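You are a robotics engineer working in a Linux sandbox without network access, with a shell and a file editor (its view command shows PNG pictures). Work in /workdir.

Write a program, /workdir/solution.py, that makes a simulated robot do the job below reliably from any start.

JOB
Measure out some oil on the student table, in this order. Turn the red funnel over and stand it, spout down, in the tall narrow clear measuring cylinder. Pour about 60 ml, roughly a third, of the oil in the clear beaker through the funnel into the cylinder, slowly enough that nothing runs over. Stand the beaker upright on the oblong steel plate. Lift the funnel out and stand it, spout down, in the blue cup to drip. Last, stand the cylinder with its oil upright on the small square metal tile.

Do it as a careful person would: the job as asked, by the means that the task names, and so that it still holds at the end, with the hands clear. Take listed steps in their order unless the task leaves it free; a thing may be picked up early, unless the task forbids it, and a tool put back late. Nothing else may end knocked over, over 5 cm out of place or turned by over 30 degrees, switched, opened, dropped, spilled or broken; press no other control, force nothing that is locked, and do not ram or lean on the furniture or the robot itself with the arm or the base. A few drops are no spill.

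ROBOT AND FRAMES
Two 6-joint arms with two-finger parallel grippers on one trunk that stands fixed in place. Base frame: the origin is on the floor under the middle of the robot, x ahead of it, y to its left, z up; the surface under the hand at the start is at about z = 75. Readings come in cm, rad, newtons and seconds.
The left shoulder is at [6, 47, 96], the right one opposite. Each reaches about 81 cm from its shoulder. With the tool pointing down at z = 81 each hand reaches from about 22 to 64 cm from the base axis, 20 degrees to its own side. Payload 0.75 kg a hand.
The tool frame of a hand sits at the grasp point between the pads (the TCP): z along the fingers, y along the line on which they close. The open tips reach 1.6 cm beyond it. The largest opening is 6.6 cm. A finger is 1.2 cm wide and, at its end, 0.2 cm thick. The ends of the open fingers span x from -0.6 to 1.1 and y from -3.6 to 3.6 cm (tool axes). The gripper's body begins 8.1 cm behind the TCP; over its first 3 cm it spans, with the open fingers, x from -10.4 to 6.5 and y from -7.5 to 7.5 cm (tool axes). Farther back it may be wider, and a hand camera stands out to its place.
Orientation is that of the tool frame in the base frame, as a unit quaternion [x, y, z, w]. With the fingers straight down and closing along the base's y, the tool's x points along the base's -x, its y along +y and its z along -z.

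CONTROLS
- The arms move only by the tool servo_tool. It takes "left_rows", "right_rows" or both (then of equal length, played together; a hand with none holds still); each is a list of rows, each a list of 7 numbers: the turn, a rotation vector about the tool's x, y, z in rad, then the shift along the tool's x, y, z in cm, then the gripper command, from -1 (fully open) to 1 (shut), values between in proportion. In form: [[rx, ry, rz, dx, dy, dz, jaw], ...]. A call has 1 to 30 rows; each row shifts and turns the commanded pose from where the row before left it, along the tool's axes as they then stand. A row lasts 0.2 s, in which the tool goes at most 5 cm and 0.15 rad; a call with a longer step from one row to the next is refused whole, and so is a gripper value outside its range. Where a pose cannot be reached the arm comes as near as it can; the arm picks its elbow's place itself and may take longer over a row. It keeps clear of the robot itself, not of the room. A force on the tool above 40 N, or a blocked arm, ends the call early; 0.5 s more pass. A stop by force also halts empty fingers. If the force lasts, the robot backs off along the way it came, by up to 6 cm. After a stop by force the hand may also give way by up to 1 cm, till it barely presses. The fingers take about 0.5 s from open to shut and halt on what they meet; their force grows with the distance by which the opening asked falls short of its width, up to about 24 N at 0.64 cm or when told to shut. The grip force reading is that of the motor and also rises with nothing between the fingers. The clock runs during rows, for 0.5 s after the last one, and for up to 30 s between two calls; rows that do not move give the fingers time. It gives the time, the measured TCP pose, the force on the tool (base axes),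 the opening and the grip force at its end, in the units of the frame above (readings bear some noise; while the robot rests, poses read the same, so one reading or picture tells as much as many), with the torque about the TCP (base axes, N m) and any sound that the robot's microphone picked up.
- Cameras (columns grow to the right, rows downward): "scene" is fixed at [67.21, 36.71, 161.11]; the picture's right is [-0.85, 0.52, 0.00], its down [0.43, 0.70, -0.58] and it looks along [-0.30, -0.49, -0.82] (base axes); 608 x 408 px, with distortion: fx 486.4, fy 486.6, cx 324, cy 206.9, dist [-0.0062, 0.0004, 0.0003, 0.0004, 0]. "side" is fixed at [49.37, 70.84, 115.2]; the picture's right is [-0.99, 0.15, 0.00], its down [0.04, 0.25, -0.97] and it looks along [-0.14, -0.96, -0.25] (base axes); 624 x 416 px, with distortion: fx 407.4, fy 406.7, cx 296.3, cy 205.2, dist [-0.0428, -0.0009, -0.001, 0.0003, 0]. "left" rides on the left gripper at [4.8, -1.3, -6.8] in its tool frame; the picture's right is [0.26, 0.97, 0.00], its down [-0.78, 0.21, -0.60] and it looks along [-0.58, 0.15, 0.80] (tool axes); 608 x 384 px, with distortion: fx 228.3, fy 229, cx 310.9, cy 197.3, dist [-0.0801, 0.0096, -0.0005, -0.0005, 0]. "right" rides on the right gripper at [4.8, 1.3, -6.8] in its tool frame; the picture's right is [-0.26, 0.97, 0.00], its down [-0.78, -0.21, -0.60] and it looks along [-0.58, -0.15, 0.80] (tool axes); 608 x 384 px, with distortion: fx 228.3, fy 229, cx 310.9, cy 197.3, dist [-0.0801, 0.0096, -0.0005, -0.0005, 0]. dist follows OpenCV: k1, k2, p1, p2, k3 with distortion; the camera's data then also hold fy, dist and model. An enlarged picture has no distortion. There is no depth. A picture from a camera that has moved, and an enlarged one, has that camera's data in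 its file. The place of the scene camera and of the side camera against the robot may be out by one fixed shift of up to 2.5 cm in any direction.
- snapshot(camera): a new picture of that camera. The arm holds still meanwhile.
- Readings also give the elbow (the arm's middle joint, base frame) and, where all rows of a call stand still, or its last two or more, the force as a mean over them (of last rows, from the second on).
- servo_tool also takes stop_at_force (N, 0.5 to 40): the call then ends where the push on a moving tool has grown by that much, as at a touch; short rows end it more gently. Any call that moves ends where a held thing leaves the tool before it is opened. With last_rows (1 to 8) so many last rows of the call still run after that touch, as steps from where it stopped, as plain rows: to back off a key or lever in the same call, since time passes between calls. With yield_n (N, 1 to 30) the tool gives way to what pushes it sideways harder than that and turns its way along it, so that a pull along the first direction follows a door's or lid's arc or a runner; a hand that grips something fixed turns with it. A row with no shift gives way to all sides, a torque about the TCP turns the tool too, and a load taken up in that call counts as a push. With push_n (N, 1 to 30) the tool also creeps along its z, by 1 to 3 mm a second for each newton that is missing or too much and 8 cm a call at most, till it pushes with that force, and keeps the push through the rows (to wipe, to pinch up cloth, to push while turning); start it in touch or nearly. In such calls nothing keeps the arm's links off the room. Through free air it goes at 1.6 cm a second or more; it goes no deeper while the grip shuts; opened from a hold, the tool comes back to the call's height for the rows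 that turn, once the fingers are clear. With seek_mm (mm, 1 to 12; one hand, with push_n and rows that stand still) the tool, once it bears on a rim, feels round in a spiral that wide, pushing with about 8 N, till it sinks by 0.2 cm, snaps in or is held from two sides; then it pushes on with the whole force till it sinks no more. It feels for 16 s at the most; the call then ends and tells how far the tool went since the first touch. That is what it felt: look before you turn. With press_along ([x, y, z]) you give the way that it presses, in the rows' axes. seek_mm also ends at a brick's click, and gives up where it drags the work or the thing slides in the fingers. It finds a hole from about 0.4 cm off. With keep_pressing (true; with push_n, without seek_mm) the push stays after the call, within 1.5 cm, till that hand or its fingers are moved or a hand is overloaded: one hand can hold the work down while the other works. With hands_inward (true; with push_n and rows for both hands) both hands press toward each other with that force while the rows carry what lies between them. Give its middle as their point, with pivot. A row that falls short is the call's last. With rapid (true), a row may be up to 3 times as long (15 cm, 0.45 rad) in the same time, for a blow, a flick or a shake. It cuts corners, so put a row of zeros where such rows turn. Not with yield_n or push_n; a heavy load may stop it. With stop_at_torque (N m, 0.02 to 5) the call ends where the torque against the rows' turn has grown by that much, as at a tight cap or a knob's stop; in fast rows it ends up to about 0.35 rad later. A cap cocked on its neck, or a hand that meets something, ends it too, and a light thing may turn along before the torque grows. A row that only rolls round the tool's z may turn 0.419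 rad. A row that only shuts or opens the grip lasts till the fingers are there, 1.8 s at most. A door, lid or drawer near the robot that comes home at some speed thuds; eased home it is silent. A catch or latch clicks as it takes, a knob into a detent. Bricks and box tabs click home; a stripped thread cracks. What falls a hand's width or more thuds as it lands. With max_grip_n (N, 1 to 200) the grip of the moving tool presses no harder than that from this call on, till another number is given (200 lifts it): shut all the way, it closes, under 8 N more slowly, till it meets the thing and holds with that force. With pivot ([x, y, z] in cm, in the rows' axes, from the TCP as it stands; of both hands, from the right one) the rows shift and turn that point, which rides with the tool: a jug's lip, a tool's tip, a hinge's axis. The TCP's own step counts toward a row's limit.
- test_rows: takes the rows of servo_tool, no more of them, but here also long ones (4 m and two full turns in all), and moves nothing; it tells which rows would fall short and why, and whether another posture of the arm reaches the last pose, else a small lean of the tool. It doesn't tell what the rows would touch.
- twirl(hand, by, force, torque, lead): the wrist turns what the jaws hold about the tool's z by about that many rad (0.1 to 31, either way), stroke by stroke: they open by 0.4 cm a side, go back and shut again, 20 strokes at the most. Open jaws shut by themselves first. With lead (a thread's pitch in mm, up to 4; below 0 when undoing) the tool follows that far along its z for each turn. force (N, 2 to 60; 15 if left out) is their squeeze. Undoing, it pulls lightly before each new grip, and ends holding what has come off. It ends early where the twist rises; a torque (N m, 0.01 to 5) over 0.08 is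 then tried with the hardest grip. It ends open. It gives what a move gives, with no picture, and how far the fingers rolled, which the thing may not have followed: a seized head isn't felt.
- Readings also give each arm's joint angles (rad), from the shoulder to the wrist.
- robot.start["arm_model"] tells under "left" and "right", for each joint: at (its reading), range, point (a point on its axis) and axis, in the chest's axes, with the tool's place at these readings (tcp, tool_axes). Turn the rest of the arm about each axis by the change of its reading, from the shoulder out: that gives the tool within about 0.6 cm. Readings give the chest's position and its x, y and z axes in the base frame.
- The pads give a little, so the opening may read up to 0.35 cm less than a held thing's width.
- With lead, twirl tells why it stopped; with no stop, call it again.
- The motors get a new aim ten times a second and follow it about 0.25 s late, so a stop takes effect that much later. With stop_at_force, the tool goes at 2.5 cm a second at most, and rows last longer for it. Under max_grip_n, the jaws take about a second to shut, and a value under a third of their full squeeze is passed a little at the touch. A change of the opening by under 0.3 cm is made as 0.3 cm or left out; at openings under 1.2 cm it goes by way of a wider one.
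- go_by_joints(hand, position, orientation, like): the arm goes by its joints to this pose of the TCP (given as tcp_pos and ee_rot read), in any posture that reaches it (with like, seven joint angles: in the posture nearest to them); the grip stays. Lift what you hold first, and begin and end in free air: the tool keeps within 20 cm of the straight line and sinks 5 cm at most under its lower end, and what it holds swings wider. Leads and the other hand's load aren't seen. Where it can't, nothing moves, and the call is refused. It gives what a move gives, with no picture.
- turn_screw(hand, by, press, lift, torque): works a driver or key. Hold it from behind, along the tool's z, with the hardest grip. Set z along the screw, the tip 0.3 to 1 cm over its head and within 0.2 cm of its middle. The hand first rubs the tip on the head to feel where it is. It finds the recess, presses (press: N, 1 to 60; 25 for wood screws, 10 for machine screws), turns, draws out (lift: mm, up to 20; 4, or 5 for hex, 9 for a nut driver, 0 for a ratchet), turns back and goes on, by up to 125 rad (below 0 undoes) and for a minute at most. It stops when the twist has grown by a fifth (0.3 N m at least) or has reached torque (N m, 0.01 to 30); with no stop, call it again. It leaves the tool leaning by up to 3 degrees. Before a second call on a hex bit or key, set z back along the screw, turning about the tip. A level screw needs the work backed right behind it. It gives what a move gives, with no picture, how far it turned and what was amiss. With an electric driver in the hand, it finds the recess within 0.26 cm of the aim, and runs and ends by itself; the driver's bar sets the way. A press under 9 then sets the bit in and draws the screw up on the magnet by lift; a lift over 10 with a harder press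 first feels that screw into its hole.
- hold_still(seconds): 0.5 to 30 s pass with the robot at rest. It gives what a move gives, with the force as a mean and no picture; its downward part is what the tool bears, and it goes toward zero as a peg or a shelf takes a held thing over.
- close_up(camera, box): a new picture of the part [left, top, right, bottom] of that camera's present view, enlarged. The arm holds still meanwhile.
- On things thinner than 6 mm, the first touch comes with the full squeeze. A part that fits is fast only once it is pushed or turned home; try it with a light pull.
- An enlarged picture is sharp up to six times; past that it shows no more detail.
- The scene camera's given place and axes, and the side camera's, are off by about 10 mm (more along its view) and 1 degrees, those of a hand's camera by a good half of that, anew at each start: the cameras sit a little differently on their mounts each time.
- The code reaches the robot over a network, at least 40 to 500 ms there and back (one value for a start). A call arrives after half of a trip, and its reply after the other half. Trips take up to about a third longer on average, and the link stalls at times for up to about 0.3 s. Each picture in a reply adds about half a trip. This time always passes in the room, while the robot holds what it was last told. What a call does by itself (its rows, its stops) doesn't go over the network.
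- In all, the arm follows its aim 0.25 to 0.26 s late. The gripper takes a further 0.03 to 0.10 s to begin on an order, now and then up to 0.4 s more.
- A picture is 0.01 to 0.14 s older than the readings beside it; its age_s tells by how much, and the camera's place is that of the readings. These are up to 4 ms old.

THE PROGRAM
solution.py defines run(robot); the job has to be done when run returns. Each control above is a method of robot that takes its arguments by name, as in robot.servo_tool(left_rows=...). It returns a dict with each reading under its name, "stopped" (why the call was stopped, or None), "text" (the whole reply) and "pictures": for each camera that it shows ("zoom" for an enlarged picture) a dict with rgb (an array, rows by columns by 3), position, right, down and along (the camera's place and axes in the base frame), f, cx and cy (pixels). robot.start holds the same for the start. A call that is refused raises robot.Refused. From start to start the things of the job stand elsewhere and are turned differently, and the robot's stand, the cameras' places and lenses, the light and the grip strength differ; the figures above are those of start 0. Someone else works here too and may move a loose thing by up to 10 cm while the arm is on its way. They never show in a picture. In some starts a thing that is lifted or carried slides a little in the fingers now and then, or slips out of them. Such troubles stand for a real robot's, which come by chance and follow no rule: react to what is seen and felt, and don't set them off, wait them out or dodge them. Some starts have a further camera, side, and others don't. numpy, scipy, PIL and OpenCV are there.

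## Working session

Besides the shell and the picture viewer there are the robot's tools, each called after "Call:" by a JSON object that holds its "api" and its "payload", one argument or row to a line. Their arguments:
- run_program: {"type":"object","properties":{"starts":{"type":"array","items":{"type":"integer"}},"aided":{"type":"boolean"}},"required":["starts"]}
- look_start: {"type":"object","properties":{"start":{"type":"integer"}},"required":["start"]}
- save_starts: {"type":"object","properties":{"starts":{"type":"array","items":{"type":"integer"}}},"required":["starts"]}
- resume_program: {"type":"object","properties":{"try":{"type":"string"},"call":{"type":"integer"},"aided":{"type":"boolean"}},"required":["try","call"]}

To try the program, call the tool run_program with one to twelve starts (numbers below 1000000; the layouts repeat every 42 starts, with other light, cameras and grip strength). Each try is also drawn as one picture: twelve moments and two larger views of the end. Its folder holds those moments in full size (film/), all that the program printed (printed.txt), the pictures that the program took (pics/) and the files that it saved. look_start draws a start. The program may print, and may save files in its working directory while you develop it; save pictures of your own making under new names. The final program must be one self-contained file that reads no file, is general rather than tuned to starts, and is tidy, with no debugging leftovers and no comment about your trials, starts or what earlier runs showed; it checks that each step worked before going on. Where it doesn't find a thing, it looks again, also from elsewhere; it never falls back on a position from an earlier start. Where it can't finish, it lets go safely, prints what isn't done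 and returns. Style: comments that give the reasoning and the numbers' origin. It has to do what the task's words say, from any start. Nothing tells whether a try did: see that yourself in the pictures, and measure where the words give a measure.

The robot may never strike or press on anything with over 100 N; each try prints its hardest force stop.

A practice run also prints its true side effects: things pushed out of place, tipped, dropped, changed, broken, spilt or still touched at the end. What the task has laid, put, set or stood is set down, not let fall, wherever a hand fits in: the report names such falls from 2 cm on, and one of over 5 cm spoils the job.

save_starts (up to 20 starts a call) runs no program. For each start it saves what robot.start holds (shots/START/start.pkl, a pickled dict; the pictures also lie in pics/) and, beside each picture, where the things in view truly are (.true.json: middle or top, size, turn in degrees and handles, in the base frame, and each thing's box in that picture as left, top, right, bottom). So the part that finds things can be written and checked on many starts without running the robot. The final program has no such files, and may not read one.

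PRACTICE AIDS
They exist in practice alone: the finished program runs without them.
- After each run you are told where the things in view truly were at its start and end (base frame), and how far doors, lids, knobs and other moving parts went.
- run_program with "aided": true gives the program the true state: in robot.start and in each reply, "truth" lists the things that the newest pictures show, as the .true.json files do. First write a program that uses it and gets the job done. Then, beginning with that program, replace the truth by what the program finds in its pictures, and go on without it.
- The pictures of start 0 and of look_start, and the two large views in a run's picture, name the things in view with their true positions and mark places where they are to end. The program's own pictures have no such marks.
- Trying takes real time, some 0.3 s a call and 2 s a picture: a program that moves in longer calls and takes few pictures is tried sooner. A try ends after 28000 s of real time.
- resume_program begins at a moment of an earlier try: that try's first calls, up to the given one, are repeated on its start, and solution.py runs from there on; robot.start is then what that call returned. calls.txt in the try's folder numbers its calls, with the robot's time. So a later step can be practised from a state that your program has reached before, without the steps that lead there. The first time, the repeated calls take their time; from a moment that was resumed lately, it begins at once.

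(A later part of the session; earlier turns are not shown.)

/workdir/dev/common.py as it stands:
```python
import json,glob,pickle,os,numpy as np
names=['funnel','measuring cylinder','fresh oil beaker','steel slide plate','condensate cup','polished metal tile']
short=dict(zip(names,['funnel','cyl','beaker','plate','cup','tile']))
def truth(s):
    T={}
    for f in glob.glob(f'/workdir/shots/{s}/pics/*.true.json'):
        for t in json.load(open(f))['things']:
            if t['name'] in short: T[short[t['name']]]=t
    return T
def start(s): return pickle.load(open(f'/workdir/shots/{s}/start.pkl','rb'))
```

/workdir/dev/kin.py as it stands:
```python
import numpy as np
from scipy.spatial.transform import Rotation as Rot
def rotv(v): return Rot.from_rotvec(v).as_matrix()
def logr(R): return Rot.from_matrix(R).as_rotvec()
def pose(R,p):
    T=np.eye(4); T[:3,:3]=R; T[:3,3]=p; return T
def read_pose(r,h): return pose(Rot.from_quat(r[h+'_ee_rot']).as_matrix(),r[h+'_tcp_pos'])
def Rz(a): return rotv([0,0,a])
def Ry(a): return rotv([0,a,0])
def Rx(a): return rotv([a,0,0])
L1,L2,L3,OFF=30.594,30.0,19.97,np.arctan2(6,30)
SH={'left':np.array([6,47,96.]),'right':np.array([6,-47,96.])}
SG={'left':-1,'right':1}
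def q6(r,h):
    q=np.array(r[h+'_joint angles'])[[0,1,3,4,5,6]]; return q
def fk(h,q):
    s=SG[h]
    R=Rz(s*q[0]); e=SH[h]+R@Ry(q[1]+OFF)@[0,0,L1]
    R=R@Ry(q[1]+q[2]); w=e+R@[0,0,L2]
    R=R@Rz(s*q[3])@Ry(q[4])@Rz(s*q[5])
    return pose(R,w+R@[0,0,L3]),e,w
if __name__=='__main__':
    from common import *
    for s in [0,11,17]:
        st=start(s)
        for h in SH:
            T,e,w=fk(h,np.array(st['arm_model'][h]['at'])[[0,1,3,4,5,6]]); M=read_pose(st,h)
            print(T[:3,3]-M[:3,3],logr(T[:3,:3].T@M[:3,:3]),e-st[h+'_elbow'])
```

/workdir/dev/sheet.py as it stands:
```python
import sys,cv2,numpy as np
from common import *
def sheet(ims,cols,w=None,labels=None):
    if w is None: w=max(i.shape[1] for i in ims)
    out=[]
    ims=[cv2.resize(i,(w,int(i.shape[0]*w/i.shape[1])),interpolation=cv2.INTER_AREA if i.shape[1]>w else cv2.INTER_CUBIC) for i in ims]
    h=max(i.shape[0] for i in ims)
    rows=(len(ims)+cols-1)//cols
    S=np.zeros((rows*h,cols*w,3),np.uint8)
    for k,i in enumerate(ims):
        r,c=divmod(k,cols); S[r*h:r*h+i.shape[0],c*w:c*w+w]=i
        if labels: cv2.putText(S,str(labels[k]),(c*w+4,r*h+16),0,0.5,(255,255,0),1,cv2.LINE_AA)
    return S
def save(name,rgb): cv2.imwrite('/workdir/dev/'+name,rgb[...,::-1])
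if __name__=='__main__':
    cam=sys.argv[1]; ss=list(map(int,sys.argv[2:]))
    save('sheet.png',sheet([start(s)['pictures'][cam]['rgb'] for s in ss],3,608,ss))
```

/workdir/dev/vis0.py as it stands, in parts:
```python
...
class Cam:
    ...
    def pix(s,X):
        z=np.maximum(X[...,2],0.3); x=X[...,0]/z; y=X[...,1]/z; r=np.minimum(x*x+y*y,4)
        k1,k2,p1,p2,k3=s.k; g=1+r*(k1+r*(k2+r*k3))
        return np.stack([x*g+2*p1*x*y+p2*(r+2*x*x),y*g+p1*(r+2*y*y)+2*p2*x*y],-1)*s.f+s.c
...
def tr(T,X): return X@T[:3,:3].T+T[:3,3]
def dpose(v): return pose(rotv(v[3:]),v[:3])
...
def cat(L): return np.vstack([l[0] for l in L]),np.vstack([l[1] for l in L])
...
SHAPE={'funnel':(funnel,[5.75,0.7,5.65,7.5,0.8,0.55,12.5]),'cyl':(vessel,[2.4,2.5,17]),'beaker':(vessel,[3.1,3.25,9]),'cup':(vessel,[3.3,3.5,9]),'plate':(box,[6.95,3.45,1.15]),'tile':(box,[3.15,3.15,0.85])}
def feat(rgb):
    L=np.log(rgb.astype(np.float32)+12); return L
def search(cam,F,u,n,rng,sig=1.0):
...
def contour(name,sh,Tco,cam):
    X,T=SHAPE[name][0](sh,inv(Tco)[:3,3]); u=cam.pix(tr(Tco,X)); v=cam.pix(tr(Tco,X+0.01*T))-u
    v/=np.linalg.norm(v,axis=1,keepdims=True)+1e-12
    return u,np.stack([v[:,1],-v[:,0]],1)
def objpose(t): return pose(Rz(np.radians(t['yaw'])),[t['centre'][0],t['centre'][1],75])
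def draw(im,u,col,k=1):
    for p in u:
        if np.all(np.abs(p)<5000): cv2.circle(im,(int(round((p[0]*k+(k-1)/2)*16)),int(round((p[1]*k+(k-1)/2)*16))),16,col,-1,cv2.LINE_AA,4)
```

View /workdir/dev/s1.png

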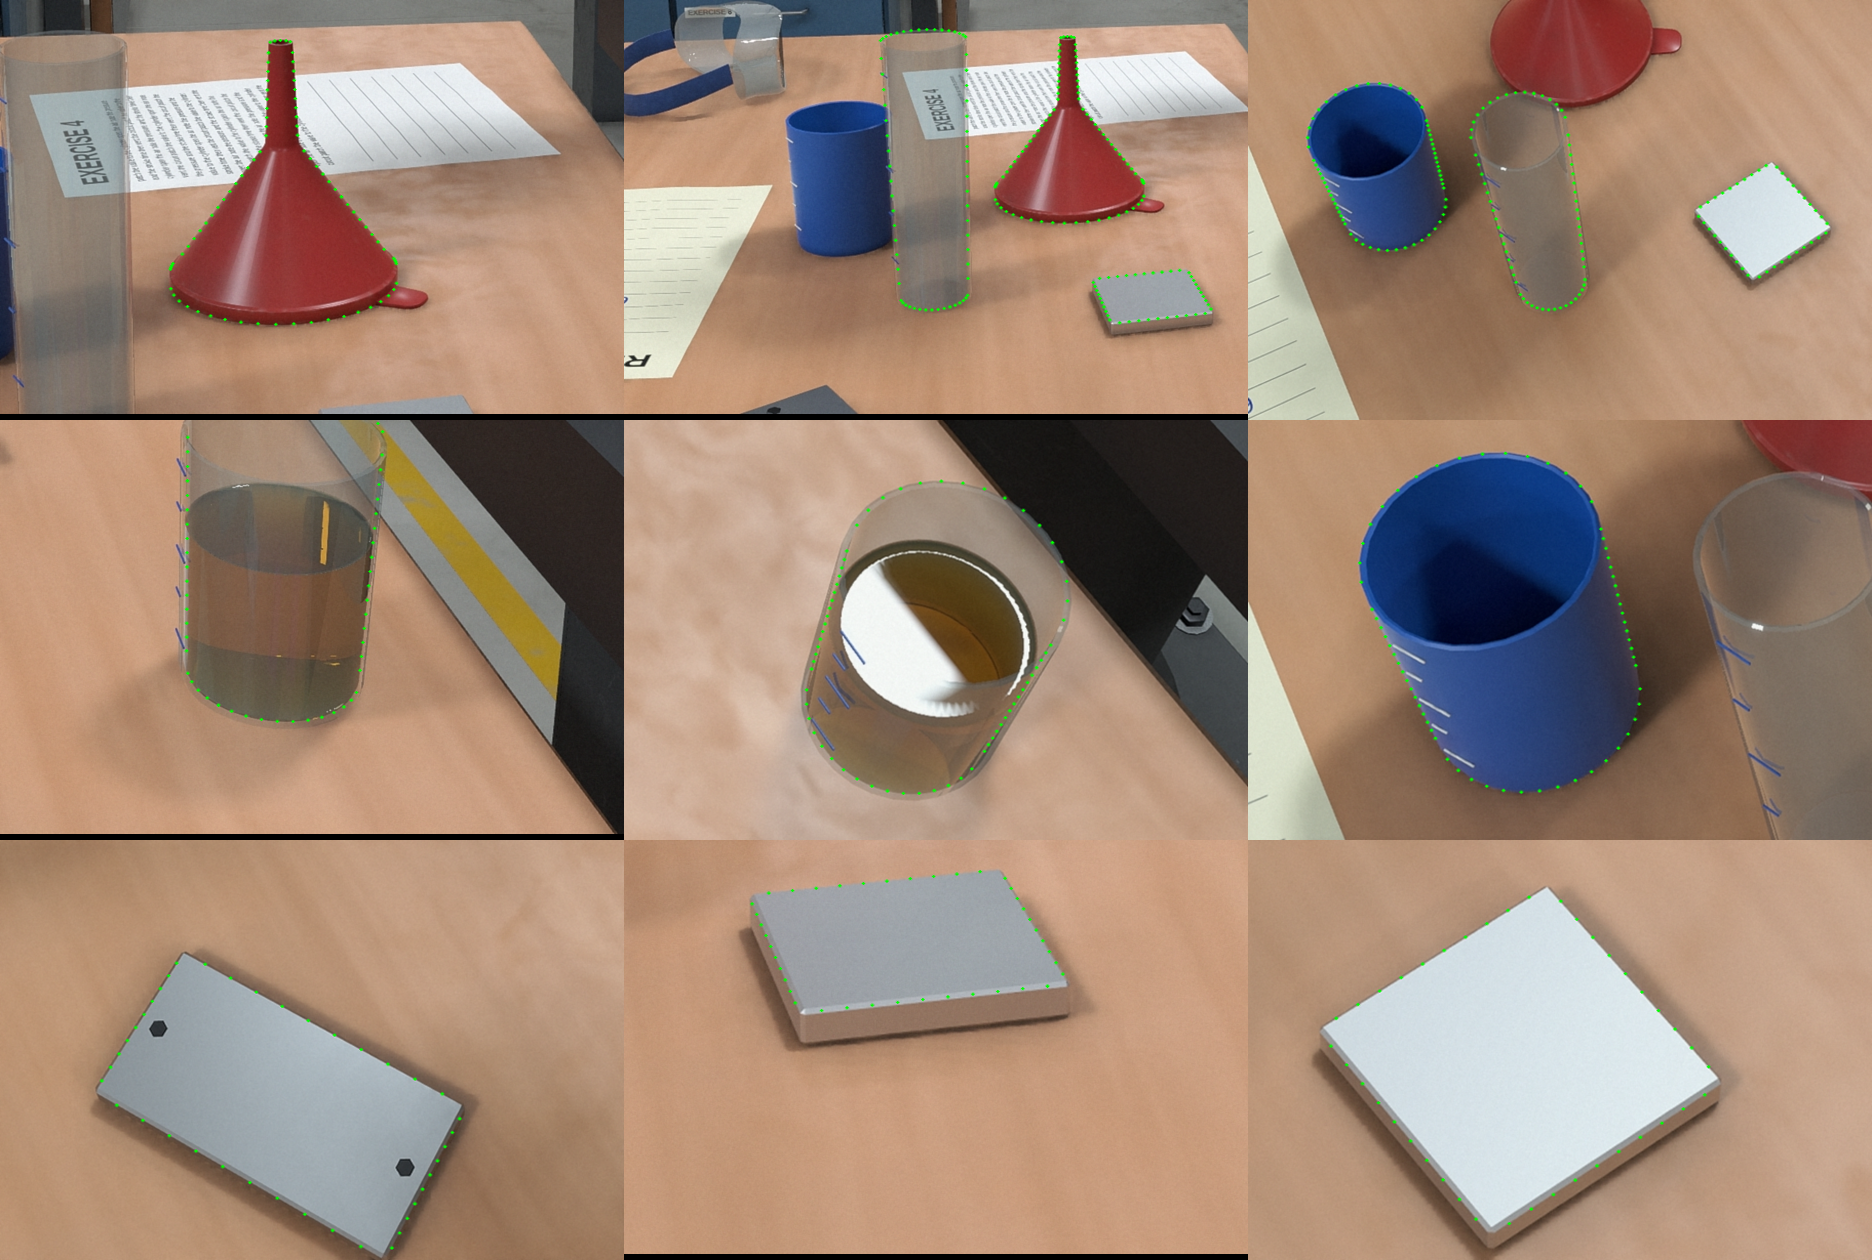

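```bash
cd /workdir/dev; python3 - <<'E'
s=open('kin.py').read().split("if __name__")[0]
s+='''
LO=np.array([-3.054,-1.815,0.035,-3.054,-1.833,-3.054]); HI=np.array([3.054,1.222,3.107,3.054,2.199,3.054])
def ik_all(h,T):
    s=SG[h]; w=T[:3,3]-L3*T[:3,2]-SH[h]; az=np.arctan2(w[1],w[0]); r=np.hypot(w[0],w[1])
    c=(r*r+w[2]**2-L1*L1-L2*L2)/(2*L1*L2)
    if abs(c)>1: return []
    b=np.arccos(c); a1=np.arctan2(r,w[2])-np.arctan2(L2*np.sin(b),L1+L2*np.cos(b))
    W=(Rz(az)@Ry(a1+b)).T@T[:3,:3]; out=[]
    for k in (1,-1):
        q4=k*np.arccos(np.clip(W[2,2],-1,1)); q3=np.arctan2(k*W[1,2],k*W[0,2]); q5=np.arctan2(k*W[2,1],-k*W[2,0])
        out.append(np.array([s*az,a1-OFF,b+OFF,s*q3,q4,s*q5]))
    return out
def ik(h,T,near):
    S=[q for q in ik_all(h,T) if np.all(q>LO) and np.all(q<HI)]
    return min(S,key=lambda q:np.abs(q-near).sum()) if S else None
def tool(az,pitch,roll=0): return Rz(az)@Ry(np.pi/2+pitch)@Rz(roll)
'''
open('kin.py','w').write(s)
E
cat > mot0.py <<'E'
import pickle
np.set_printoptions(precision=2,suppress=True,linewidth=200)
def inv(T): return pose(T[:3,:3].T,-T[:3,:3].T@T[:3,3])
class Bot:
    def __init__(s,robot):
        s.robot=robot; s.r=robot.start; s.C={h:read_pose(s.r,h) for h in SH}; s.jaw={h:-1 for h in SH}; s.log=[]; s.n=0; s.pics=[]
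        s.truth={t['name']:t for t in s.r.get('truth',[])}
    def got(s,r,h):
        s.r=r; s.n+=1
        for t in r.get('truth',[]): s.truth[t['name']]=t
        if r['stopped']:
            print('STOP',r['stopped'])
            if 'measured one' in r['stopped']: s.C[h]=read_pose(r,h)
        s.log.append((h,ik(h,s.C[h],q6(r,h)),q6(r,h),r[h+'_wrist_force']))
    def rows(s,h,Ts,jaw=None,**k):
        J=[s.jaw[h]]*len(Ts) if jaw is None else np.broadcast_to(jaw,len(Ts))
        for i in range(0,len(Ts),30):
            rows=[]
            for T,j in zip(Ts[i:i+30],J[i:i+30]):
                D=inv(s.C[h])@T; rows.append([*map(float,logr(D[:3,:3])),*map(float,D[:3,3]),float(j)]); s.C[h]=T; s.jaw[h]=j
            s.got(s.robot.servo_tool(**{h+'_rows':rows},**k),h)
            if s.r['stopped']: break
    def line(s,h,T,v=1.5,w=0.07,**k):
        A=s.C[h]; d=T[:3,3]-A[:3,3]; r=logr(A[:3,:3].T@T[:3,:3]); n=int(max(1,np.ceil(1.5*max(np.linalg.norm(d)/v,np.linalg.norm(r)/w))))
        t=np.arange(1,n+1)/n; t=t*t*(3-2*t)
        s.rows(h,[pose(A[:3,:3]@rotv(r*u),A[:3,3]+d*u) for u in t],**k)
    def joints(s,h,T,like=None):
        q=ik(h,T,q6(s.r,h) if like is None else like)
        assert q is not None
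        r=s.robot.go_by_joints(hand=h,position=list(map(float,T[:3,3])),orientation=list(map(float,Rot.from_matrix(T[:3,:3]).as_quat())),like=[*map(float,q[:2]),0.,*map(float,q[2:])])
        s.C[h]=T; s.got(r,h)
    def M(s,h): return read_pose(s.r,h)
    def settle(s,h,T,n=4,tol=0.12):
        for i in range(n):
            M=s.M(h); d=T[:3,3]-M[:3,3]; r=logr(T[:3,:3]@M[:3,:3].T)
            if np.linalg.norm(d)<tol and np.linalg.norm(r)<0.01: break
            s.line(h,pose(rotv(r)@s.C[h][:3,:3],s.C[h][:3,3]+d))
    def rel(s,h,d,**k):
        T=s.C[h].copy(); T[:3,3]+=d; s.line(h,T,**k)
    def grip(s,h,w,n=4,**k):
        s.rows(h,[s.C[h]]*n,jaw=1-2*w/6.6,**k)
    def snap(s,cam,tag=''):
        r=s.robot.snapshot(camera=cam); s.n+=1
        for t in r.get('truth',[]): s.truth[t['name']]=t
        s.pics.append(dict(cam=cam,tag=tag,pic=r['pictures'][cam],r={k:v for k,v in s.r.items() if k not in('pictures','text')},truth=dict(s.truth))); return r['pictures'][cam]
    def zoom(s,cam,X,half,p=None,tag=''):
        p=p or s.robot.start['pictures'][cam]; d=np.array(X)-p['position']; z=d@p['along']; u,v=p['cx']+p['f']*(d@p['right'])/z, p['cy']+p['f']*(d@p['down'])/z; k=p['f']*half/z
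        H,W=p['rgb'].shape[:2]
        box=[int(max(0,u-k*1.5)),int(max(0,v-k)),int(min(W,u+k*1.5)),int(min(H,v+k))]
        if box[2]-box[0]<20 or box[3]-box[1]<20: return
        r=s.robot.close_up(camera=cam,box=box); s.n+=1
        for t in r.get('truth',[]): s.truth[t['name']]=t
        s.pics.append(dict(cam=cam,tag=tag,pic=r['pictures']['zoom'],r={k:v for k,v in s.r.items() if k not in('pictures','text')},truth=dict(s.truth)))
    def say(s,h,tag,name=None):
        M=s.M(h); t=s.truth.get(name,{})
        print(s.n,tag,'t',s.r['time'],'M',M[:3,3],'M-C',M[:3,3]-s.C[h][:3,3],'q',q6(s.r,h),'F',s.r[h+'_wrist_force'],'w',s.r[h+'_gripper_width'],s.r[h+'_gripper_force'],{k:v for k,v in t.items() if k not in('name','size')})
    def dump(s):
        pickle.dump(dict(log=s.log,pics=s.pics),open('data.pkl','wb'))
def azim(h,p): return np.arctan2(p[1]-SH[h][1],p[0]-SH[h][0])
def axis_xy(t):
    c=np.array(t['centre'][:2])
    if t['name']=='funnel': a=np.radians(t['yaw']); c=c-np.array([np.cos(a),np.sin(a)])
    return c
E
cat > e1.py <<'E'
def run(robot):
    b=Bot(robot); rng=np.random.default_rng(1)
    P=np.array([t['centre'] for t in robot.start['truth'] if 'size' in t]); c=P.mean(0)
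    try:
      for h,o in (('right','left'),('left','right')):
        b.joints(o,pose(tool(SG[o]*0.0,1.4),[36,SG[o]*-47,112]))
        k=0
        while k<14:
            az=azim(h,c)+rng.uniform(-0.6,0.6); pitch=rng.uniform(0.9,1.6); roll=rng.uniform(-0.6,0.6)
            if k>=10: pitch=rng.uniform(0.,0.5); roll=rng.choice([-2.8,2.8])
            R=tool(az,pitch,roll); al=R@[-0.58,-0.15*SG[h],0.8]-0.3*R@[-0.78,-0.21*SG[h],-0.6]; al/=np.linalg.norm(al)
            if al[2]>-0.35: continue
            z=rng.uniform(103,112) if k<10 else 110; camp=c+rng.normal(0,4,3)*[1,1,0]+al*(z+4-c[2])/al[2]
            T=pose(R,camp-R@[4.8,1.3*SG[h],-6.8]); q=ik(h,T,np.array([0,0,1,0,1,0]))
            if q is None or abs(q[4])>1.85 or T[0,3]<22 or T[2,3]<103: continue
            b.joints(h,T,q); b.say(h,'pose'); b.snap(h); k+=1
            if k%4==0:
                b.rel(h,rng.normal(0,1,3)*[2,2,0.5]); b.say(h,'  near'); b.snap(h)
    finally: b.dump()
E
cat kin.py mot0.py e1.py > ../solution.py
```

```text
(no output)
```

Call:
{"api": "run_program", "payload": {
  "starts": [1,4,19],
  "aided": true
}}

```text
start 1: the program ran to its end; ended at 92 s after 70 calls; force stops 0; side effects: none; picture: runs/006_start1/film.png
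truly, at the start (base frame, cm): funnel middle [33.7, -10.3, 81.2], turned -106.0 degrees; measuring cylinder middle [47.0, 1.5, 83.5], turned -173.0 degrees; fresh oil beaker middle [43.0, 13.7, 79.5], turned -131.0 degrees; steel slide plate middle [62.3, 23.8, 75.6], turned 56.0 degrees; condensate cup middle [49.9, -10.7, 79.5], turned -28.0 degrees; polished metal tile middle [30.6, 16.0, 75.4], turned -82.0 degrees
truly, at the end (base frame, cm): funnel middle [33.7, -10.3, 81.2], turned -106.0 degrees; measuring cylinder middle [47.0, 1.5, 83.5], turned -173.0 degrees; valve stand middle [769.3, -208.5, 115.4], turned -90.0 degrees; fresh oil beaker middle [43.0, 13.7, 79.5], turned -131.0 degrees; steel slide plate middle [62.3, 23.8, 75.6], turned 56.0 degrees; condensate cup middle [49.9, -10.7, 79.5], turned -28.0 degrees; polished metal tile middle [30.6, 16.0, 75.4], turned -82.0 degrees; exercise sheet middle [40.0, -41.0, 75.0], its own corners [[23.8, -32.7, 75.0], [26.8, -53.5, 75.0], [56.2, -49.3, 75.0], [53.2, -28.5, 75.0]], 100% lying open; index card middle [33.0, 57.0, 75.1], turned -86.0 degrees
, -1.6] w 6.6 0.0 {}
34 pose t 45.4 M [ 27.62 -39.45 107.9 ] M-C [ 0.18 -0.08 -0.18] q [-0.63 -0.63  2.53  1.24  1.59  1.56] F [10.2, -3.5, 2.1] w 6.6 0.0 {}
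37 pose t 50.8 M [ 24.98  10.55 106.11] M-C [-0.05  0.4  -0.57] q [ 1.2   0.07  1.51 -0.23  1.41  0.62] F [-4.9, 14.8, -5.6] w 6.6 0.0 {}
39 pose t 52.6 M [ 25.83  10.4  108.13] M-C [ 0.04 -0.27 -1.93] q [ 1.14  0.07  1.44 -0.14  1.45  0.92] F [-0.3, 0.9, -9.4] w 6.6 0.0 {}
41 pose t 54.6 M [ 22.64   6.58 101.73] M-C [ 0.11 -0.11 -1.39] q [ 1.32  0.07  1.7  -0.36  1.08  1.32] F [3.1, -15.3, 3.5] w 6.6 0.1 {}
43 pose t 58.1 M [ 30.72  34.29 104.12] M-C [ 0.31  0.06 -0.57] q [ 0.08 -0.41  2.15  0.58  1.3  -1.27] F [12.6, -2.7, 2.6] w 6.6 0.0 {}
45   near t 60.3 M [ 30.44  31.19 105.14] M-C [-0.38  0.17 -0.46] q [ 0.21 -0.41  2.11  0.57  1.26 -1.14] F [-10.9, 4.9, -5.5] w 6.6 0.1 {}
47 pose t 63.5 M [ 32.64   7.36 104.45] M-C [-0.05  0.22 -0.64] q [ 1.02  0.26  1.3  -0.09  1.37  0.94] F [-8.5, 16.8, -9.2] w 6.6 0.0 {}
49 pose t 66.6 M [ 28.55  37.57 107.09] M-C [ 0.29  0.07 -0.44] q [-0.08 -0.5   2.12  0.6   1.49 -1.18] F [12.0, -1.6, 4.2] w 6.6 0.1 {}
51 pose t 68.9 M [ 29.97  25.37 109.81] M-C [-0.28  0.31 -0.53] q [ 0.58 -0.32  1.82  0.26  1.35 -0.51] F [-9.2, 6.1, -7.3] w 6.6 0.1 {}
53 pose t 71.9 M [ 38.37  49.95 109.62] M-C [-0.12 -0.07 -0.46] q [-0.44 -0.07  1.66  0.6   1.72 -2.35] F [-11.5, -7.8, -8.1] w 6.6 0.1 {}
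55   near t 73.7 M [ 39.85  50.38 109.66] M-C [-0.2   0.09 -0.55] q [-0.43 -0.02  1.6   0.6   1.72 -2.34] F [-13.0, -6.0, -8.3] w 6.6 0.0 {}
57 pose t 77.1 M [ 29.17  14.66 104.31] M-C [ 0.16 -0.08 -1.31] q [ 0.98 -0.02  1.68 -0.06  1.26  0.22] F [8.3, -11.5, 3.5] w 6.6 0.1 {}
59 pose t 79.7 M [ 38.04  29.65 107.11] M-C [ 0.41 -0.12 -1.12] q [ 0.31 -0.12  1.72  0.35  1.37 -1.15] F [14.4, -6.6, 4.7] w 6.6 0.2 {}
61 pose t 82.6 M [ 33.65  42.92 106.46] M-C [ 0.26  0.12 -0.69] q [-0.53 -0.12  2.17  1.1   1.75  0.66] F [11.8, 4.7, -2.0] w 6.6 0.0 {}
63 pose t 84.9 M [ 42.09  41.82 106.89] M-C [-0.35 -0.01 -0.42] q [-0.36  0.02  1.9   1.09  1.56  1.54] F [-13.4, -3.0, -2.3] w 6.6 0.0 {}
65   near t 86.7 M [ 41.38  41.8  106.28] M-C [ 0.41  0.08 -1.05] q [-0.37  0.01  1.93  1.08  1.56  1.54] F [15.4, 4.1, -0.5] w 6.6 0.3 {}
67 pose t 89.3 M [ 25.44  33.99 106.89] M-C [ 0.1   0.08 -0.26] q [-0.25 -0.97  2.69  1.27  1.15  1.22] F [7.9, 7.2, 5.1] w 6.6 0.1 {}
69 pose t 91.5 M [ 28.58  28.64 106.  ] M-C [-0.31  0.13 -0.53] q [ 0.21 -0.71  2.53  1.16  0.81  1.33] F [-9.0, 5.4, -5.7] w 6.6 0.0 {}

start 4: the program ran to its end; ended at 97 s after 70 calls; force stops 0; side effects: none; picture: runs/006_start4/film.png
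truly, at the start (base frame, cm): funnel middle [42.4, -21.1, 81.2], turned -33.0 degrees; measuring cylinder middle [51.1, -0.6, 83.5], turned 54.0 degrees; fresh oil beaker middle [38.9, 9.6, 79.5], turned -152.0 degrees; steel slide plate middle [56.6, 15.6, 75.6], turned -106.0 degrees; condensate cup middle [59.1, -18.9, 79.5], turned 85.0 degrees; polished metal tile middle [31.3, -5.3, 75.4], turned -2.0 degrees
truly, at the end (base frame, cm): funnel middle [42.4, -21.1, 81.2], turned -33.0 degrees; measuring cylinder middle [51.1, -0.6, 83.5], turned 54.0 degrees; valve stand middle [769.3, -213.5, 115.4], turned -90.0 degrees; fresh oil beaker middle [38.9, 9.6, 79.5], turned -152.0 degrees; steel slide plate middle [56.6, 15.6, 75.6], turned -106.0 degrees; condensate cup middle [59.1, -18.9, 79.5], turned 85.0 degrees; polished metal tile middle [31.3, -5.3, 75.4], turned -2.0 degrees; exercise sheet middle [40.0, -46.0, 75.0], its own corners [[23.8, -37.7, 75.0], [26.8, -58.5, 75.0], [56.2, -54.3, 75.0], [53.2, -33.5, 75.0]], 100% lying open; index card middle [33.0, 52.0, 75.1], turned -86.0 degrees
, -3.6] w 6.6 0.1 {}
34 pose t 45.4 M [ 28.13 -35.65 106.97] M-C [ 0.04 -0.03 -0.24] q [-0.16 -0.88  2.56  1.05  1.01  2.11] F [8.7, -5.4, 5.5] w 6.6 0.0 {}
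37 pose t 50.8 M [ 29.59   6.41 107.6 ] M-C [-0.02  0.28 -0.65] q [ 1.09  0.27  1.18 -0.12  1.52  0.73] F [-7.7, 16.4, -7.7] w 6.6 0.0 {}
39 pose t 53.4 M [ 22.1   20.12 107.93] M-C [ 0.09 -0.21 -0.7 ] q [ 1.09 -0.5   2.08 -0.11  1.02  0.54] F [2.8, -11.6, 6.6] w 6.6 0.1 {}
41 pose t 56.5 M [ 33.53   0.63 102.97] M-C [-0.23  0.02 -0.68] q [ 1.07  0.61  0.78 -0.09  1.64  0.47] F [-13.6, 24.7, -11.3] w 6.6 0.0 {}
43 pose t 58.5 M [ 27.76   1.84 104.54] M-C [ 0.15 -0.38 -2.14] q [ 1.21  0.41  1.08 -0.21  1.52  0.53] F [9.1, -22.4, 8.1] w 6.6 0.0 {}
45   near t 60.5 M [ 27.35   0.06 105.85] M-C [ 0.    0.18 -0.62] q [ 1.23  0.45  0.96 -0.22  1.56  0.54] F [-6.2, 23.1, -10.5] w 6.6 0.1 {}
47 pose t 63.1 M [ 31.48  21.51 107.06] M-C [ 0.2  -0.22 -1.06] q [ 0.56 -0.22  1.87  0.44  1.2  -0.6 ] F [10.7, -8.3, 5.6] w 6.6 0.1 {}
49 pose t 66.1 M [ 41.33   2.34 103.07] M-C [ 0.02  0.18 -0.77] q [ 0.86  0.7   0.62  0.13  1.62 -0.22] F [-18.3, 22.9, -12.2] w 6.6 0.0 {}
51 pose t 68.5 M [ 35.4   -1.28 102.2 ] M-C [ 0.33 -0.22 -2.89] q [ 1.05  0.69  0.66 -0.08  1.61  0.88] F [19.6, -29.8, 9.9] w 6.6 0.0 {}
53 pose t 71.6 M [ 32.88  29.15 106.65] M-C [ 0.19 -0.06 -0.88] q [ 0.25 -0.28  1.97  0.59  1.31 -0.99] F [13.0, -3.6, 5.2] w 6.6 0.0 {}
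55   near t 73.3 M [ 32.32  27.65 106.67] M-C [ 0.09  0.17 -1.17] q [ 0.3  -0.29  1.97  0.58  1.28 -0.93] F [3.6, 0.9, -5.1] w 6.6 0.1 {}
57 pose t 75.4 M [ 24.92  30.73 109.31] M-C [ 0.14 -0.07 -0.47] q [ 0.52 -0.72  2.18  0.26  1.15 -0.61] F [8.4, -2.1, 8.8] w 6.6 0.1 {}
59 pose t 78.0 M [ 31.84   6.77 104.97] M-C [-0.05  0.24 -0.65] q [ 1.02  0.23  1.33 -0.05  1.32  0.19] F [-8.7, 15.9, -7.9] w 6.6 0.0 {}
61 pose t 81.1 M [ 40.92  39.97 106.02] M-C [ 0.29  0.06 -1.18] q [-0.35  0.06  1.98  1.19  1.62  0.75] F [14.3, 3.7, -2.7] w 6.6 0.0 {}
63 pose t 85.5 M [ 22.57  11.68 105.7 ] M-C [ 0.15 -0.17 -1.03] q [ 1.54 -0.22  2.22 -1.33  0.93 -1.7 ] F [0.3, -14.5, 0.0] w 6.6 0.0 {}
65   near t 87.5 M [ 19.85  12.81 105.81] M-C [ 0.1  -0.31 -0.91] q [ 1.65 -0.26  2.26 -1.31  1.02 -1.68] F [1.4, -14.2, -0.6] w 6.6 0.0 {}
67 pose t 92.3 M [ 33.58  33.35 107.35] M-C [-0.04 -0.02 -0.1 ] q [-0.21 -0.35  2.38  1.37  1.36  0.79] F [1.1, -1.9, 7.0] w 6.6 0.0 {}
69 pose t 96.3 M [ 28.79  22.22 106.73] M-C [ 0.24  0.   -0.78] q [ 0.93 -0.64  2.49 -0.83  0.23 -1.91] F [8.5, -8.8, 4.8] w 6.6 0.1 {}

start 19: the program ran to its end; ended at 77 s after 70 calls; force stops 0; side effects: none; picture: runs/006_start19/film.png
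truly, at the start (base frame, cm): funnel middle [36.0, -14.0, 81.2], turned 173.0 degrees; measuring cylinder middle [45.6, -2.4, 83.5], turned -107.0 degrees; fresh oil beaker middle [29.7, 13.4, 79.5], turned -6.0 degrees; steel slide plate middle [52.9, 28.4, 75.6], turned 5.0 degrees; condensate cup middle [53.5, -12.9, 79.5], turned -129.0 degrees; polished metal tile middle [30.1, 3.5, 75.4], turned -98.0 degrees
truly, at the end (base frame, cm): funnel middle [36.0, -14.0, 81.2], turned 173.0 degrees; measuring cylinder middle [45.6, -2.4, 83.5], turned -107.0 degrees; valve stand middle [764.2, -213.7, 115.4], turned -90.0 degrees; fresh oil beaker middle [29.7, 13.4, 79.5], turned -6.0 degrees; steel slide plate middle [52.9, 28.4, 75.6], turned 5.0 degrees; condensate cup middle [53.5, -12.9, 79.5], turned -129.0 degrees; polished metal tile middle [30.1, 3.5, 75.4], turned -98.0 degrees; index card middle [28.0, 52.0, 75.1], turned -86.0 degrees; index card middle [45.0, 50.0, 75.1], turned -96.0 degrees; exercise sheet middle [35.0, -46.0, 75.0], its own corners [[18.8, -37.7, 75.0], [21.7, -58.5, 75.0], [51.2, -54.3, 75.0], [48.2, -33.5, 75.0]], 100% lying open; ink pad middle [32.0, 74.0, 75.8], turned -90.0 degrees
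 4.1, -2.4] w 6.6 0.0 {}
34 pose t 38.9 M [ 25.08 -42.7  107.95] M-C [ 0.21 -0.16 -0.13] q [-0.89 -0.6   2.52  1.14  1.82  1.45] F [9.9, -6.6, 1.9] w 6.6 0.0 {}
37 pose t 43.8 M [ 22.38   8.79 105.99] M-C [ 0.    0.37 -0.69] q [ 1.28  0.08  1.5  -0.23  1.42  0.62] F [-3.6, 14.3, -6.3] w 6.6 0.1 {}
39 pose t 45.2 M [ 23.11   8.72 108.09] M-C [ 0.02 -0.26 -1.97] q [ 1.22  0.07  1.43 -0.14  1.45  0.93] F [-1.3, 0.9, -9.0] w 6.6 0.1 {}
41 pose t 48.0 M [ 29.61  31.86 104.14] M-C [ 0.14 -0.01 -0.55] q [ 0.18 -0.4   2.14  0.58  1.29 -1.25] F [12.3, -3.2, 5.7] w 6.6 0.1 {}
43 pose t 50.9 M [ 25.     6.18 107.8 ] M-C [-0.03  0.21 -0.66] q [ 1.18  0.18  1.3  -0.1   1.46  1.  ] F [-6.2, 17.6, -10.8] w 6.6 0.0 {}
45   near t 52.5 M [ 23.47   6.57 107.02] M-C [ 0.26 -0.28 -1.54] q [ 1.21  0.16  1.35 -0.11  1.46  1.03] F [6.6, -17.4, 7.4] w 6.6 0.1 {}
47 pose t 55.3 M [ 39.31  27.58 107.1 ] M-C [ 0.32 -0.11 -1.11] q [ 0.33 -0.09  1.7   0.4   1.3  -1.08] F [13.6, -6.9, 6.6] w 6.6 0.1 {}
49 pose t 56.7 M [ 41.42  22.88 107.72] M-C [-0.16  0.22 -0.66] q [ 0.48  0.04  1.52  0.26  1.31 -1.27] F [-13.0, 7.1, -8.9] w 6.6 0.2 {}
51 pose t 58.8 M [ 29.17  35.85 103.53] M-C [ 0.11  0.03 -0.35] q [ 0.05 -0.52  2.24  0.56  1.25 -1.91] F [10.0, 0.1, 6.3] w 6.6 0.0 {}
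53 pose t 60.9 M [ 25.24  28.04 104.93] M-C [-0.1   0.27 -1.08] q [ 0.4  -0.53  2.21  0.56  1.2  -0.68] F [0.6, 1.4, -7.3] w 6.6 0.0 {}
55   near t 62.5 M [ 24.56  29.57 106.14] M-C [ 0.27 -0.08 -0.44] q [ 0.34 -0.59  2.22  0.57  1.26 -0.7 ] F [8.7, -5.6, 5.6] w 6.6 0.1 {}
57 pose t 64.5 M [ 23.04  13.78 106.16] M-C [-0.09  0.44 -0.66] q [ 1.13 -0.13  1.74 -0.07  1.26  0.26] F [-4.4, 12.1, -6.6] w 6.6 0.1 {}
59 pose t 66.4 M [ 29.58   5.55 102.72] M-C [-0.21  0.22 -0.71] q [ 1.14  0.26  1.37 -0.2   1.3   0.99] F [-7.5, 16.9, -7.7] w 6.6 0.1 {}
61 pose t 69.0 M [ 29.62  31.78 106.9 ] M-C [ 0.05 -0.17 -0.31] q [ 0.16 -0.8   2.53  0.99  0.74  2.25] F [9.2, -0.6, 5.8] w 6.6 0.0 {}
63 pose t 71.0 M [ 28.72  27.16 105.94] M-C [-0.21  0.16 -0.7 ] q [ 0.16 -0.57  2.47  1.24  1.    1.11] F [-10.4, 0.2, -5.4] w 6.6 0.0 {}
65   near t 72.7 M [ 30.24  25.66 106.35] M-C [-0.42  0.1  -0.74] q [ 0.22 -0.5   2.41  1.26  0.95  1.12] F [-10.3, 4.7, -4.8] w 6.6 0.0 {}
67 pose t 74.7 M [ 29.47  37.61 106.56] M-C [ 0.25  0.03 -0.27] q [-0.44 -0.52  2.46  1.19  1.48  0.89] F [11.6, 2.9, 2.5] w 6.6 0.0 {}
69 pose t 76.3 M [ 30.12  42.79 106.98] M-C [-0.2  -0.23 -0.41] q [-0.64 -0.46  2.37  1.09  1.58  1.53] F [-6.2, -8.8, -5.7] w 6.6 0.2 {}
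```

```bash
cd /workdir/dev; cat > herr.py <<'E'
from vis0 import *
from common import short
from sheet import *
import pickle,sys,itertools
SHAPE['funnel']=(funnel,[5.73,0.63,5.6,7.25,0.8,0.57,12.45]); SHAPE['cyl']=(vessel,[2.16,2.57,17]); SHAPE['beaker']=(vessel,[2.95,3.2,9]); SHAPE['cup']=(vessel,[3.25,3.52,9]); SHAPE['plate']=(box,[7,3.5,1.05]); SHAPE['tile']=(box,[3.2,3.2,0.78])
def op(t):
    T=objpose(t)
    if t['name']=='funnel': T[:3,3]-=T[:3,0]
    return T
def fitcam(p,tru):
    cam=Cam(p); F=feat(cam.rgb); O={short[n]:op(t) for n,t in tru.items() if n in short}
    B=cv2.GaussianBlur(F,(0,0),1.2); gx=cv2.Sobel(B,-1,1,0)/8; gy=cv2.Sobel(B,-1,0,1)/8
    cx=gx[...,0]-gx[...,2]; cy=gy[...,0]-gy[...,2]
    dark=cv2.dilate((cv2.GaussianBlur(cam.rgb,(0,0),1).max(2)<45).astype(np.uint8),np.ones((5,5)))
    m=np.hypot(cx,cy); k=np.minimum(1,0.03/(m+1e-6))*(1-dark); GX=cv2.GaussianBlur(cx*k,(0,0),1.5); GY=cv2.GaussianBlur(cy*k,(0,0),1.5)
    X=[];N=[]
    for n,To in O.items():
        Tco=inv(cam.T)@To; x,t=SHAPE[n][0](SHAPE[n][1],inv(Tco)[:3,3]); u,nn=contour(n,SHAPE[n][1],Tco,cam)
        c=u.mean(0); nn=nn*np.sign(((u-c)*nn).sum(1))[:,None]*(-1 if n=='funnel' else 1)
        X.append(tr(Tco,x)); N.append(nn)
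    X=np.vstack(X);N=np.vstack(N); best=(-1e9,0)
    g=np.radians(np.arange(-9,9.1,0.6)); V=np.array(list(itertools.product(g,g,np.radians(np.arange(-9,9.1,1.5)))))
    Rs=Rot.from_rotvec(V).as_matrix(); u=cam.pix(np.einsum('nj,kji->kni',X[::2],Rs)); ui=np.round(u).astype(int)
    ok=(ui[...,0]>=0)&(ui[...,1]>=0)&(ui[...,0]<cam.w)&(ui[...,1]<cam.h); ui=np.where(ok[...,None],ui,0)
    S=((GX[ui[...,1],ui[...,0]]*N[::2,0]+GY[ui[...,1],ui[...,0]]*N[::2,1])*ok).sum(1)
    x=np.r_[0,0,0,V[S.argmax()]]
    def con(x):
        L=[contour(n,SHAPE[n][1],inv(cam.T@dpose(x))@To,cam) for n,To in O.items()]; return cat(L)
    for rng in [6,4,3,2,2]:
        u,nn=con(x); off,ok=search(cam,F,u,nn,rng,0.8); U=u+off[:,None]*nn
        ok&=dark[np.clip(u[:,1],0,cam.h-1).astype(int),np.clip(u[:,0],0,cam.w-1).astype(int)]==0
        r=least_squares(lambda x:np.r_[((con(x)[0]-U)*nn).sum(1)*ok/max(0.4,rng/5),x[:3]/2],x,loss='cauchy',x_scale=[1]*3+[.02]*3,max_nfev=6); x=r.x
    im=cam.rgb.copy(); draw(im,con(x)[0][ok],(0,255,0))
    return cam.T,x,im,(np.abs(r.fun[:-3])<2)[ok].sum()
if __name__=='__main__':
  out=[]
  for run in sys.argv[1:]:
    D=pickle.load(open(f'/workdir/runs/{run}/data.pkl','rb')); ims=[]
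    for e in D['pics']:
        h=e['cam']; Tc,x,im,n=fitcam(e['pic'],e['truth']); M=read_pose(e['r'],h)
        Tt=Tc@dpose(x)@inv(Tc)@M; E=inv(M)@Tt; q=q6(e['r'],h)
        out.append((run,h,q,M,Tt,n)); ims.append(im)
        if run==sys.argv[1]: print(h[0],q.round(1),n,'tool dp',E[:3,3].round(1),'rot',np.degrees(logr(E[:3,:3])).round(1),'base dp',(Tt[:3,3]-M[:3,3]).round(1),np.degrees(logr(Tt[:3,:3]@M[:3,:3].T)).round(1))
    save(f'h_{run}.png',sheet(ims[::3][:9],3,608))
  pickle.dump(out,open('herr.pkl','wb'))
E
time python3 herr.py 006_start1 006_start4 006_start19
```

```text
r [ 0.8  0.2  1.3 -0.   1.4 -0.6] 300 tool dp [-0.4  0.2  0.1] rot [-1.5 -4.7  2.9] base dp [-0.1  0.4  0. ] [ 5.2  1.1 -1.9]
r [ 1.1  0.1  1.6 -0.1  1.2 -0. ] 308 tool dp [0.1 0.4 0.2] rot [-3.7 -3.1  3.6] base dp [-0.4  0.2 -0.2] [ 5.   2.6 -2. ]
r [ 0.1 -0.2  1.9  0.6  1.4 -1.4] 339 tool dp [-0.6 -1.  -0.4] rot [ 3.  -4.7  2.4] base dp [1.  0.1 0.6] [ 4.3 -1.8 -3.9]
r [ 1.  -0.2  1.8  0.   1.   0.4] 336 tool dp [0.3 0.5 0. ] rot [-4.  -1.8  4.2] base dp [-0.5  0.2 -0.1] [ 5.   2.3 -2.4]
r [ 1.  -0.1  1.7  0.   1.   0.4] 312 tool dp [0.2 0.4 0. ] rot [-4.  -1.8  4.1] base dp [-0.4  0.2 -0. ] [ 5.   2.4 -2.3]
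r [ 0.8 -0.4  2.   0.   1.1 -0.7] 347 tool dp [-0.7 -0.1 -0.3] rot [-0.8 -4.4  3.8] base dp [-0.   0.5  0.5] [ 5.3  1.6 -2.1]
r [ 0.9  0.1  1.5 -0.   1.4 -0.6] 323 tool dp [-0.4  0.2  0.1] rot [-1.4 -4.7  3. ] base dp [-0.1  0.4  0. ] [ 5.2  1.2 -2. ]
r [ 1.1 -0.1  1.8  0.   1.   0.3] 338 tool dp [0.1 0.5 0. ] rot [-3.5 -2.3  4.5] base dp [-0.4  0.3 -0. ] [ 4.8  2.5 -2.9]
r [ 1.2  0.1  1.4 -0.3  1.3  0.5] 286 tool dp [0.5 0.6 0.1] rot [-4.4 -0.6  3.4] base dp [-0.7  0.2 -0.4] [ 4.4  3.1 -1.4]
r [ 1.2  0.2  1.4 -0.3  1.3  0.5] 301 tool dp [0.6 0.4 0.1] rot [-4.7 -0.5  3.3] base dp [-0.7 -0.1 -0.4] [ 4.6  3.3 -1.3]
r [1.1 0.  1.5 0.  1.2 0.2] 314 tool dp [0.2 0.6 0. ] rot [-4.  -2.2  3.6] base dp [-0.6  0.3 -0. ] [ 4.8  2.4 -2.2]
r [ 1.   0.1  1.6  0.2  1.1 -0.3] 266 tool dp [-0.4  0.   0. ] rot [-2.1 -4.4  3.9] base dp [0.1 0.3 0.1] [ 5.2  2.1 -2.8]
r [ 0.1 -0.2  2.1  1.2  1.1  1.7] 332 tool dp [ 1.5  0.2 -0.5] rot [-2.8  4.6  3. ] base dp [ 0.7 -0.1  1.4] [ 3.4 -0.1 -5.1]
r [ 1.2 -0.5  2.4 -1.1  0.6 -1.4] 318 tool dp [-0.6 -1.  -0.2] rot [ 1.6 -2.3  5.1] base dp [-0.9  0.7 -0.1] [ 3.6  4.5 -0.5]
r [ 1.2 -0.5  2.3 -1.1  0.6 -1.4] 325 tool dp [-0.5 -1.  -0.2] rot [ 1.6 -2.3  5.1] base dp [-0.8  0.8 -0.1] [ 3.7  4.5 -0.5]
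r [-0.1  0.   2.   1.2  1.5  0.8] 332 tool dp [ 0.7  0.7 -0.5] rot [-5.7  0.6  1.2] base dp [ 0.5 -0.2  1. ] [ 2.4 -0.6 -5.3]
r [-0.6 -0.6  2.5  1.2  1.6  1.6] 348 tool dp [ 1.8  0.2 -0.7] rot [-3.7  4.2  0.6] base dp [ 0.7 -0.5  1.8] [ 1.9 -2.1 -4.8]
l [ 1.2  0.1  1.5 -0.2  1.4  0.6] 289 tool dp [ 0.6  0.6 -0.2] rot [0.4 0.5 0.2] base dp [-0.2  0.9  0. ] [ 0.1  0.6 -0.2]
l [ 1.1  0.1  1.4 -0.1  1.4  0.9] 309 tool dp [-0.3  0.3 -0.5] rot [-0.6  2.1 -0.1] base dp [0.3 0.2 0.6] [1.  2.  0.1]
l [ 1.3  0.1  1.7 -0.4  1.1  1.3] 288 tool dp [-0.3  0.3 -0.3] rot [-1.4  1.8 -0.6] base dp [0.2 0.3 0.4] [1.3 1.8 0.8]
l [ 0.1 -0.4  2.1  0.6  1.3 -1.3] 309 tool dp [-0.1  0.2 -0.5] rot [ 0.5 -0.9  0.1] base dp [0.2 0.2 0.4] [-1.   0.  -0.2]
l [ 0.2 -0.4  2.1  0.6  1.3 -1.1] 314 tool dp [-0.3  0.3 -0.5] rot [ 0.8 -0.5 -0.1] base dp [0.3 0.2 0.6] [-0.7  0.5 -0.3]
l [ 1.   0.3  1.3 -0.1  1.4  0.9] 300 tool dp [-0.1  0.3 -0.3] rot [-0.5  1.8 -0. ] base dp [0.1 0.3 0.3] [ 0.7  1.7 -0.1]
l [-0.1 -0.5  2.1  0.6  1.5 -1.2] 310 tool dp [-0.4  0.2 -0.6] rot [ 0.7 -0.7  0.2] base dp [0.3 0.2 0.6] [-0.9  0.1 -0.4]
l [ 0.6 -0.3  1.8  0.3  1.3 -0.5] 331 tool dp [ 0.1  0.5 -0.5] rot [1.3 0.1 0. ] base dp [0.3 0.5 0.4] [-0.6  1.1 -0.5]
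l [-0.4 -0.1  1.7  0.6  1.7 -2.3] 336 tool dp [-0.3 -0.1 -0.5] rot [-1.5 -1.   0.7] base dp [-0.3  0.1  0.5] [-1.5 -1.3 -0.1]
l [-0.4 -0.   1.6  0.6  1.7 -2.3] 338 tool dp [-0.5 -0.3 -0.4] rot [-1.7 -0.9  0.6] base dp [-0.5 -0.   0.5] [-1.4 -1.4  0.2]
l [ 1.  -0.   1.7 -0.1  1.3  0.2] 259 tool dp [-0.2  0.4 -0.3] rot [ 0.6  1.7 -0.1] base dp [0.4 0.2 0.3] [ 0.7  1.7 -0. ]
l [ 0.3 -0.1  1.7  0.3  1.4 -1.1] 307 tool dp [ 0.1  0.3 -0.4] rot [ 0.8 -0.9  0.1] base dp [0.3 0.3 0.4] [-1.   0.5 -0.4]
l [-0.5 -0.1  2.2  1.1  1.7  0.7] 329 tool dp [-0.5 -0.4 -0.6] rot [0.2 2.2 0.1] base dp [ 0.4  0.7 -0.1] [-2.1 -0.3 -0.5]
l [-0.4  0.   1.9  1.1  1.6  1.5] 333 tool dp [-0.2  0.4 -0.8] rot [-0.7  2.2  0.9] base dp [-0.6  0.6  0.3] [-2.1 -1.3 -0.3]
l [-0.4  0.   1.9  1.1  1.6  1.5] 338 tool dp [ 0.   0.2 -0.7] rot [-0.8  2.   0.8] base dp [-0.3  0.5  0.4] [-1.9 -1.1 -0.4]
l [-0.2 -1.   2.7  1.3  1.2  1.2] 312 tool dp [ 0.  -0.8 -0.3] rot [-1.2  1.4 -0.8] base dp [0.5 0.6 0.4] [-1.6  0.4 -1.2]
l [ 0.2 -0.7  2.5  1.2  0.8  1.3] 316 tool dp [-0.5 -0.6 -0.5] rot [-1.2  1.9 -1.1] base dp [ 0.3  0.9 -0. ] [-2.1  0.9 -1. ]
real	1m2.577s
user	0m53.419s
sys	0m6.497s
```

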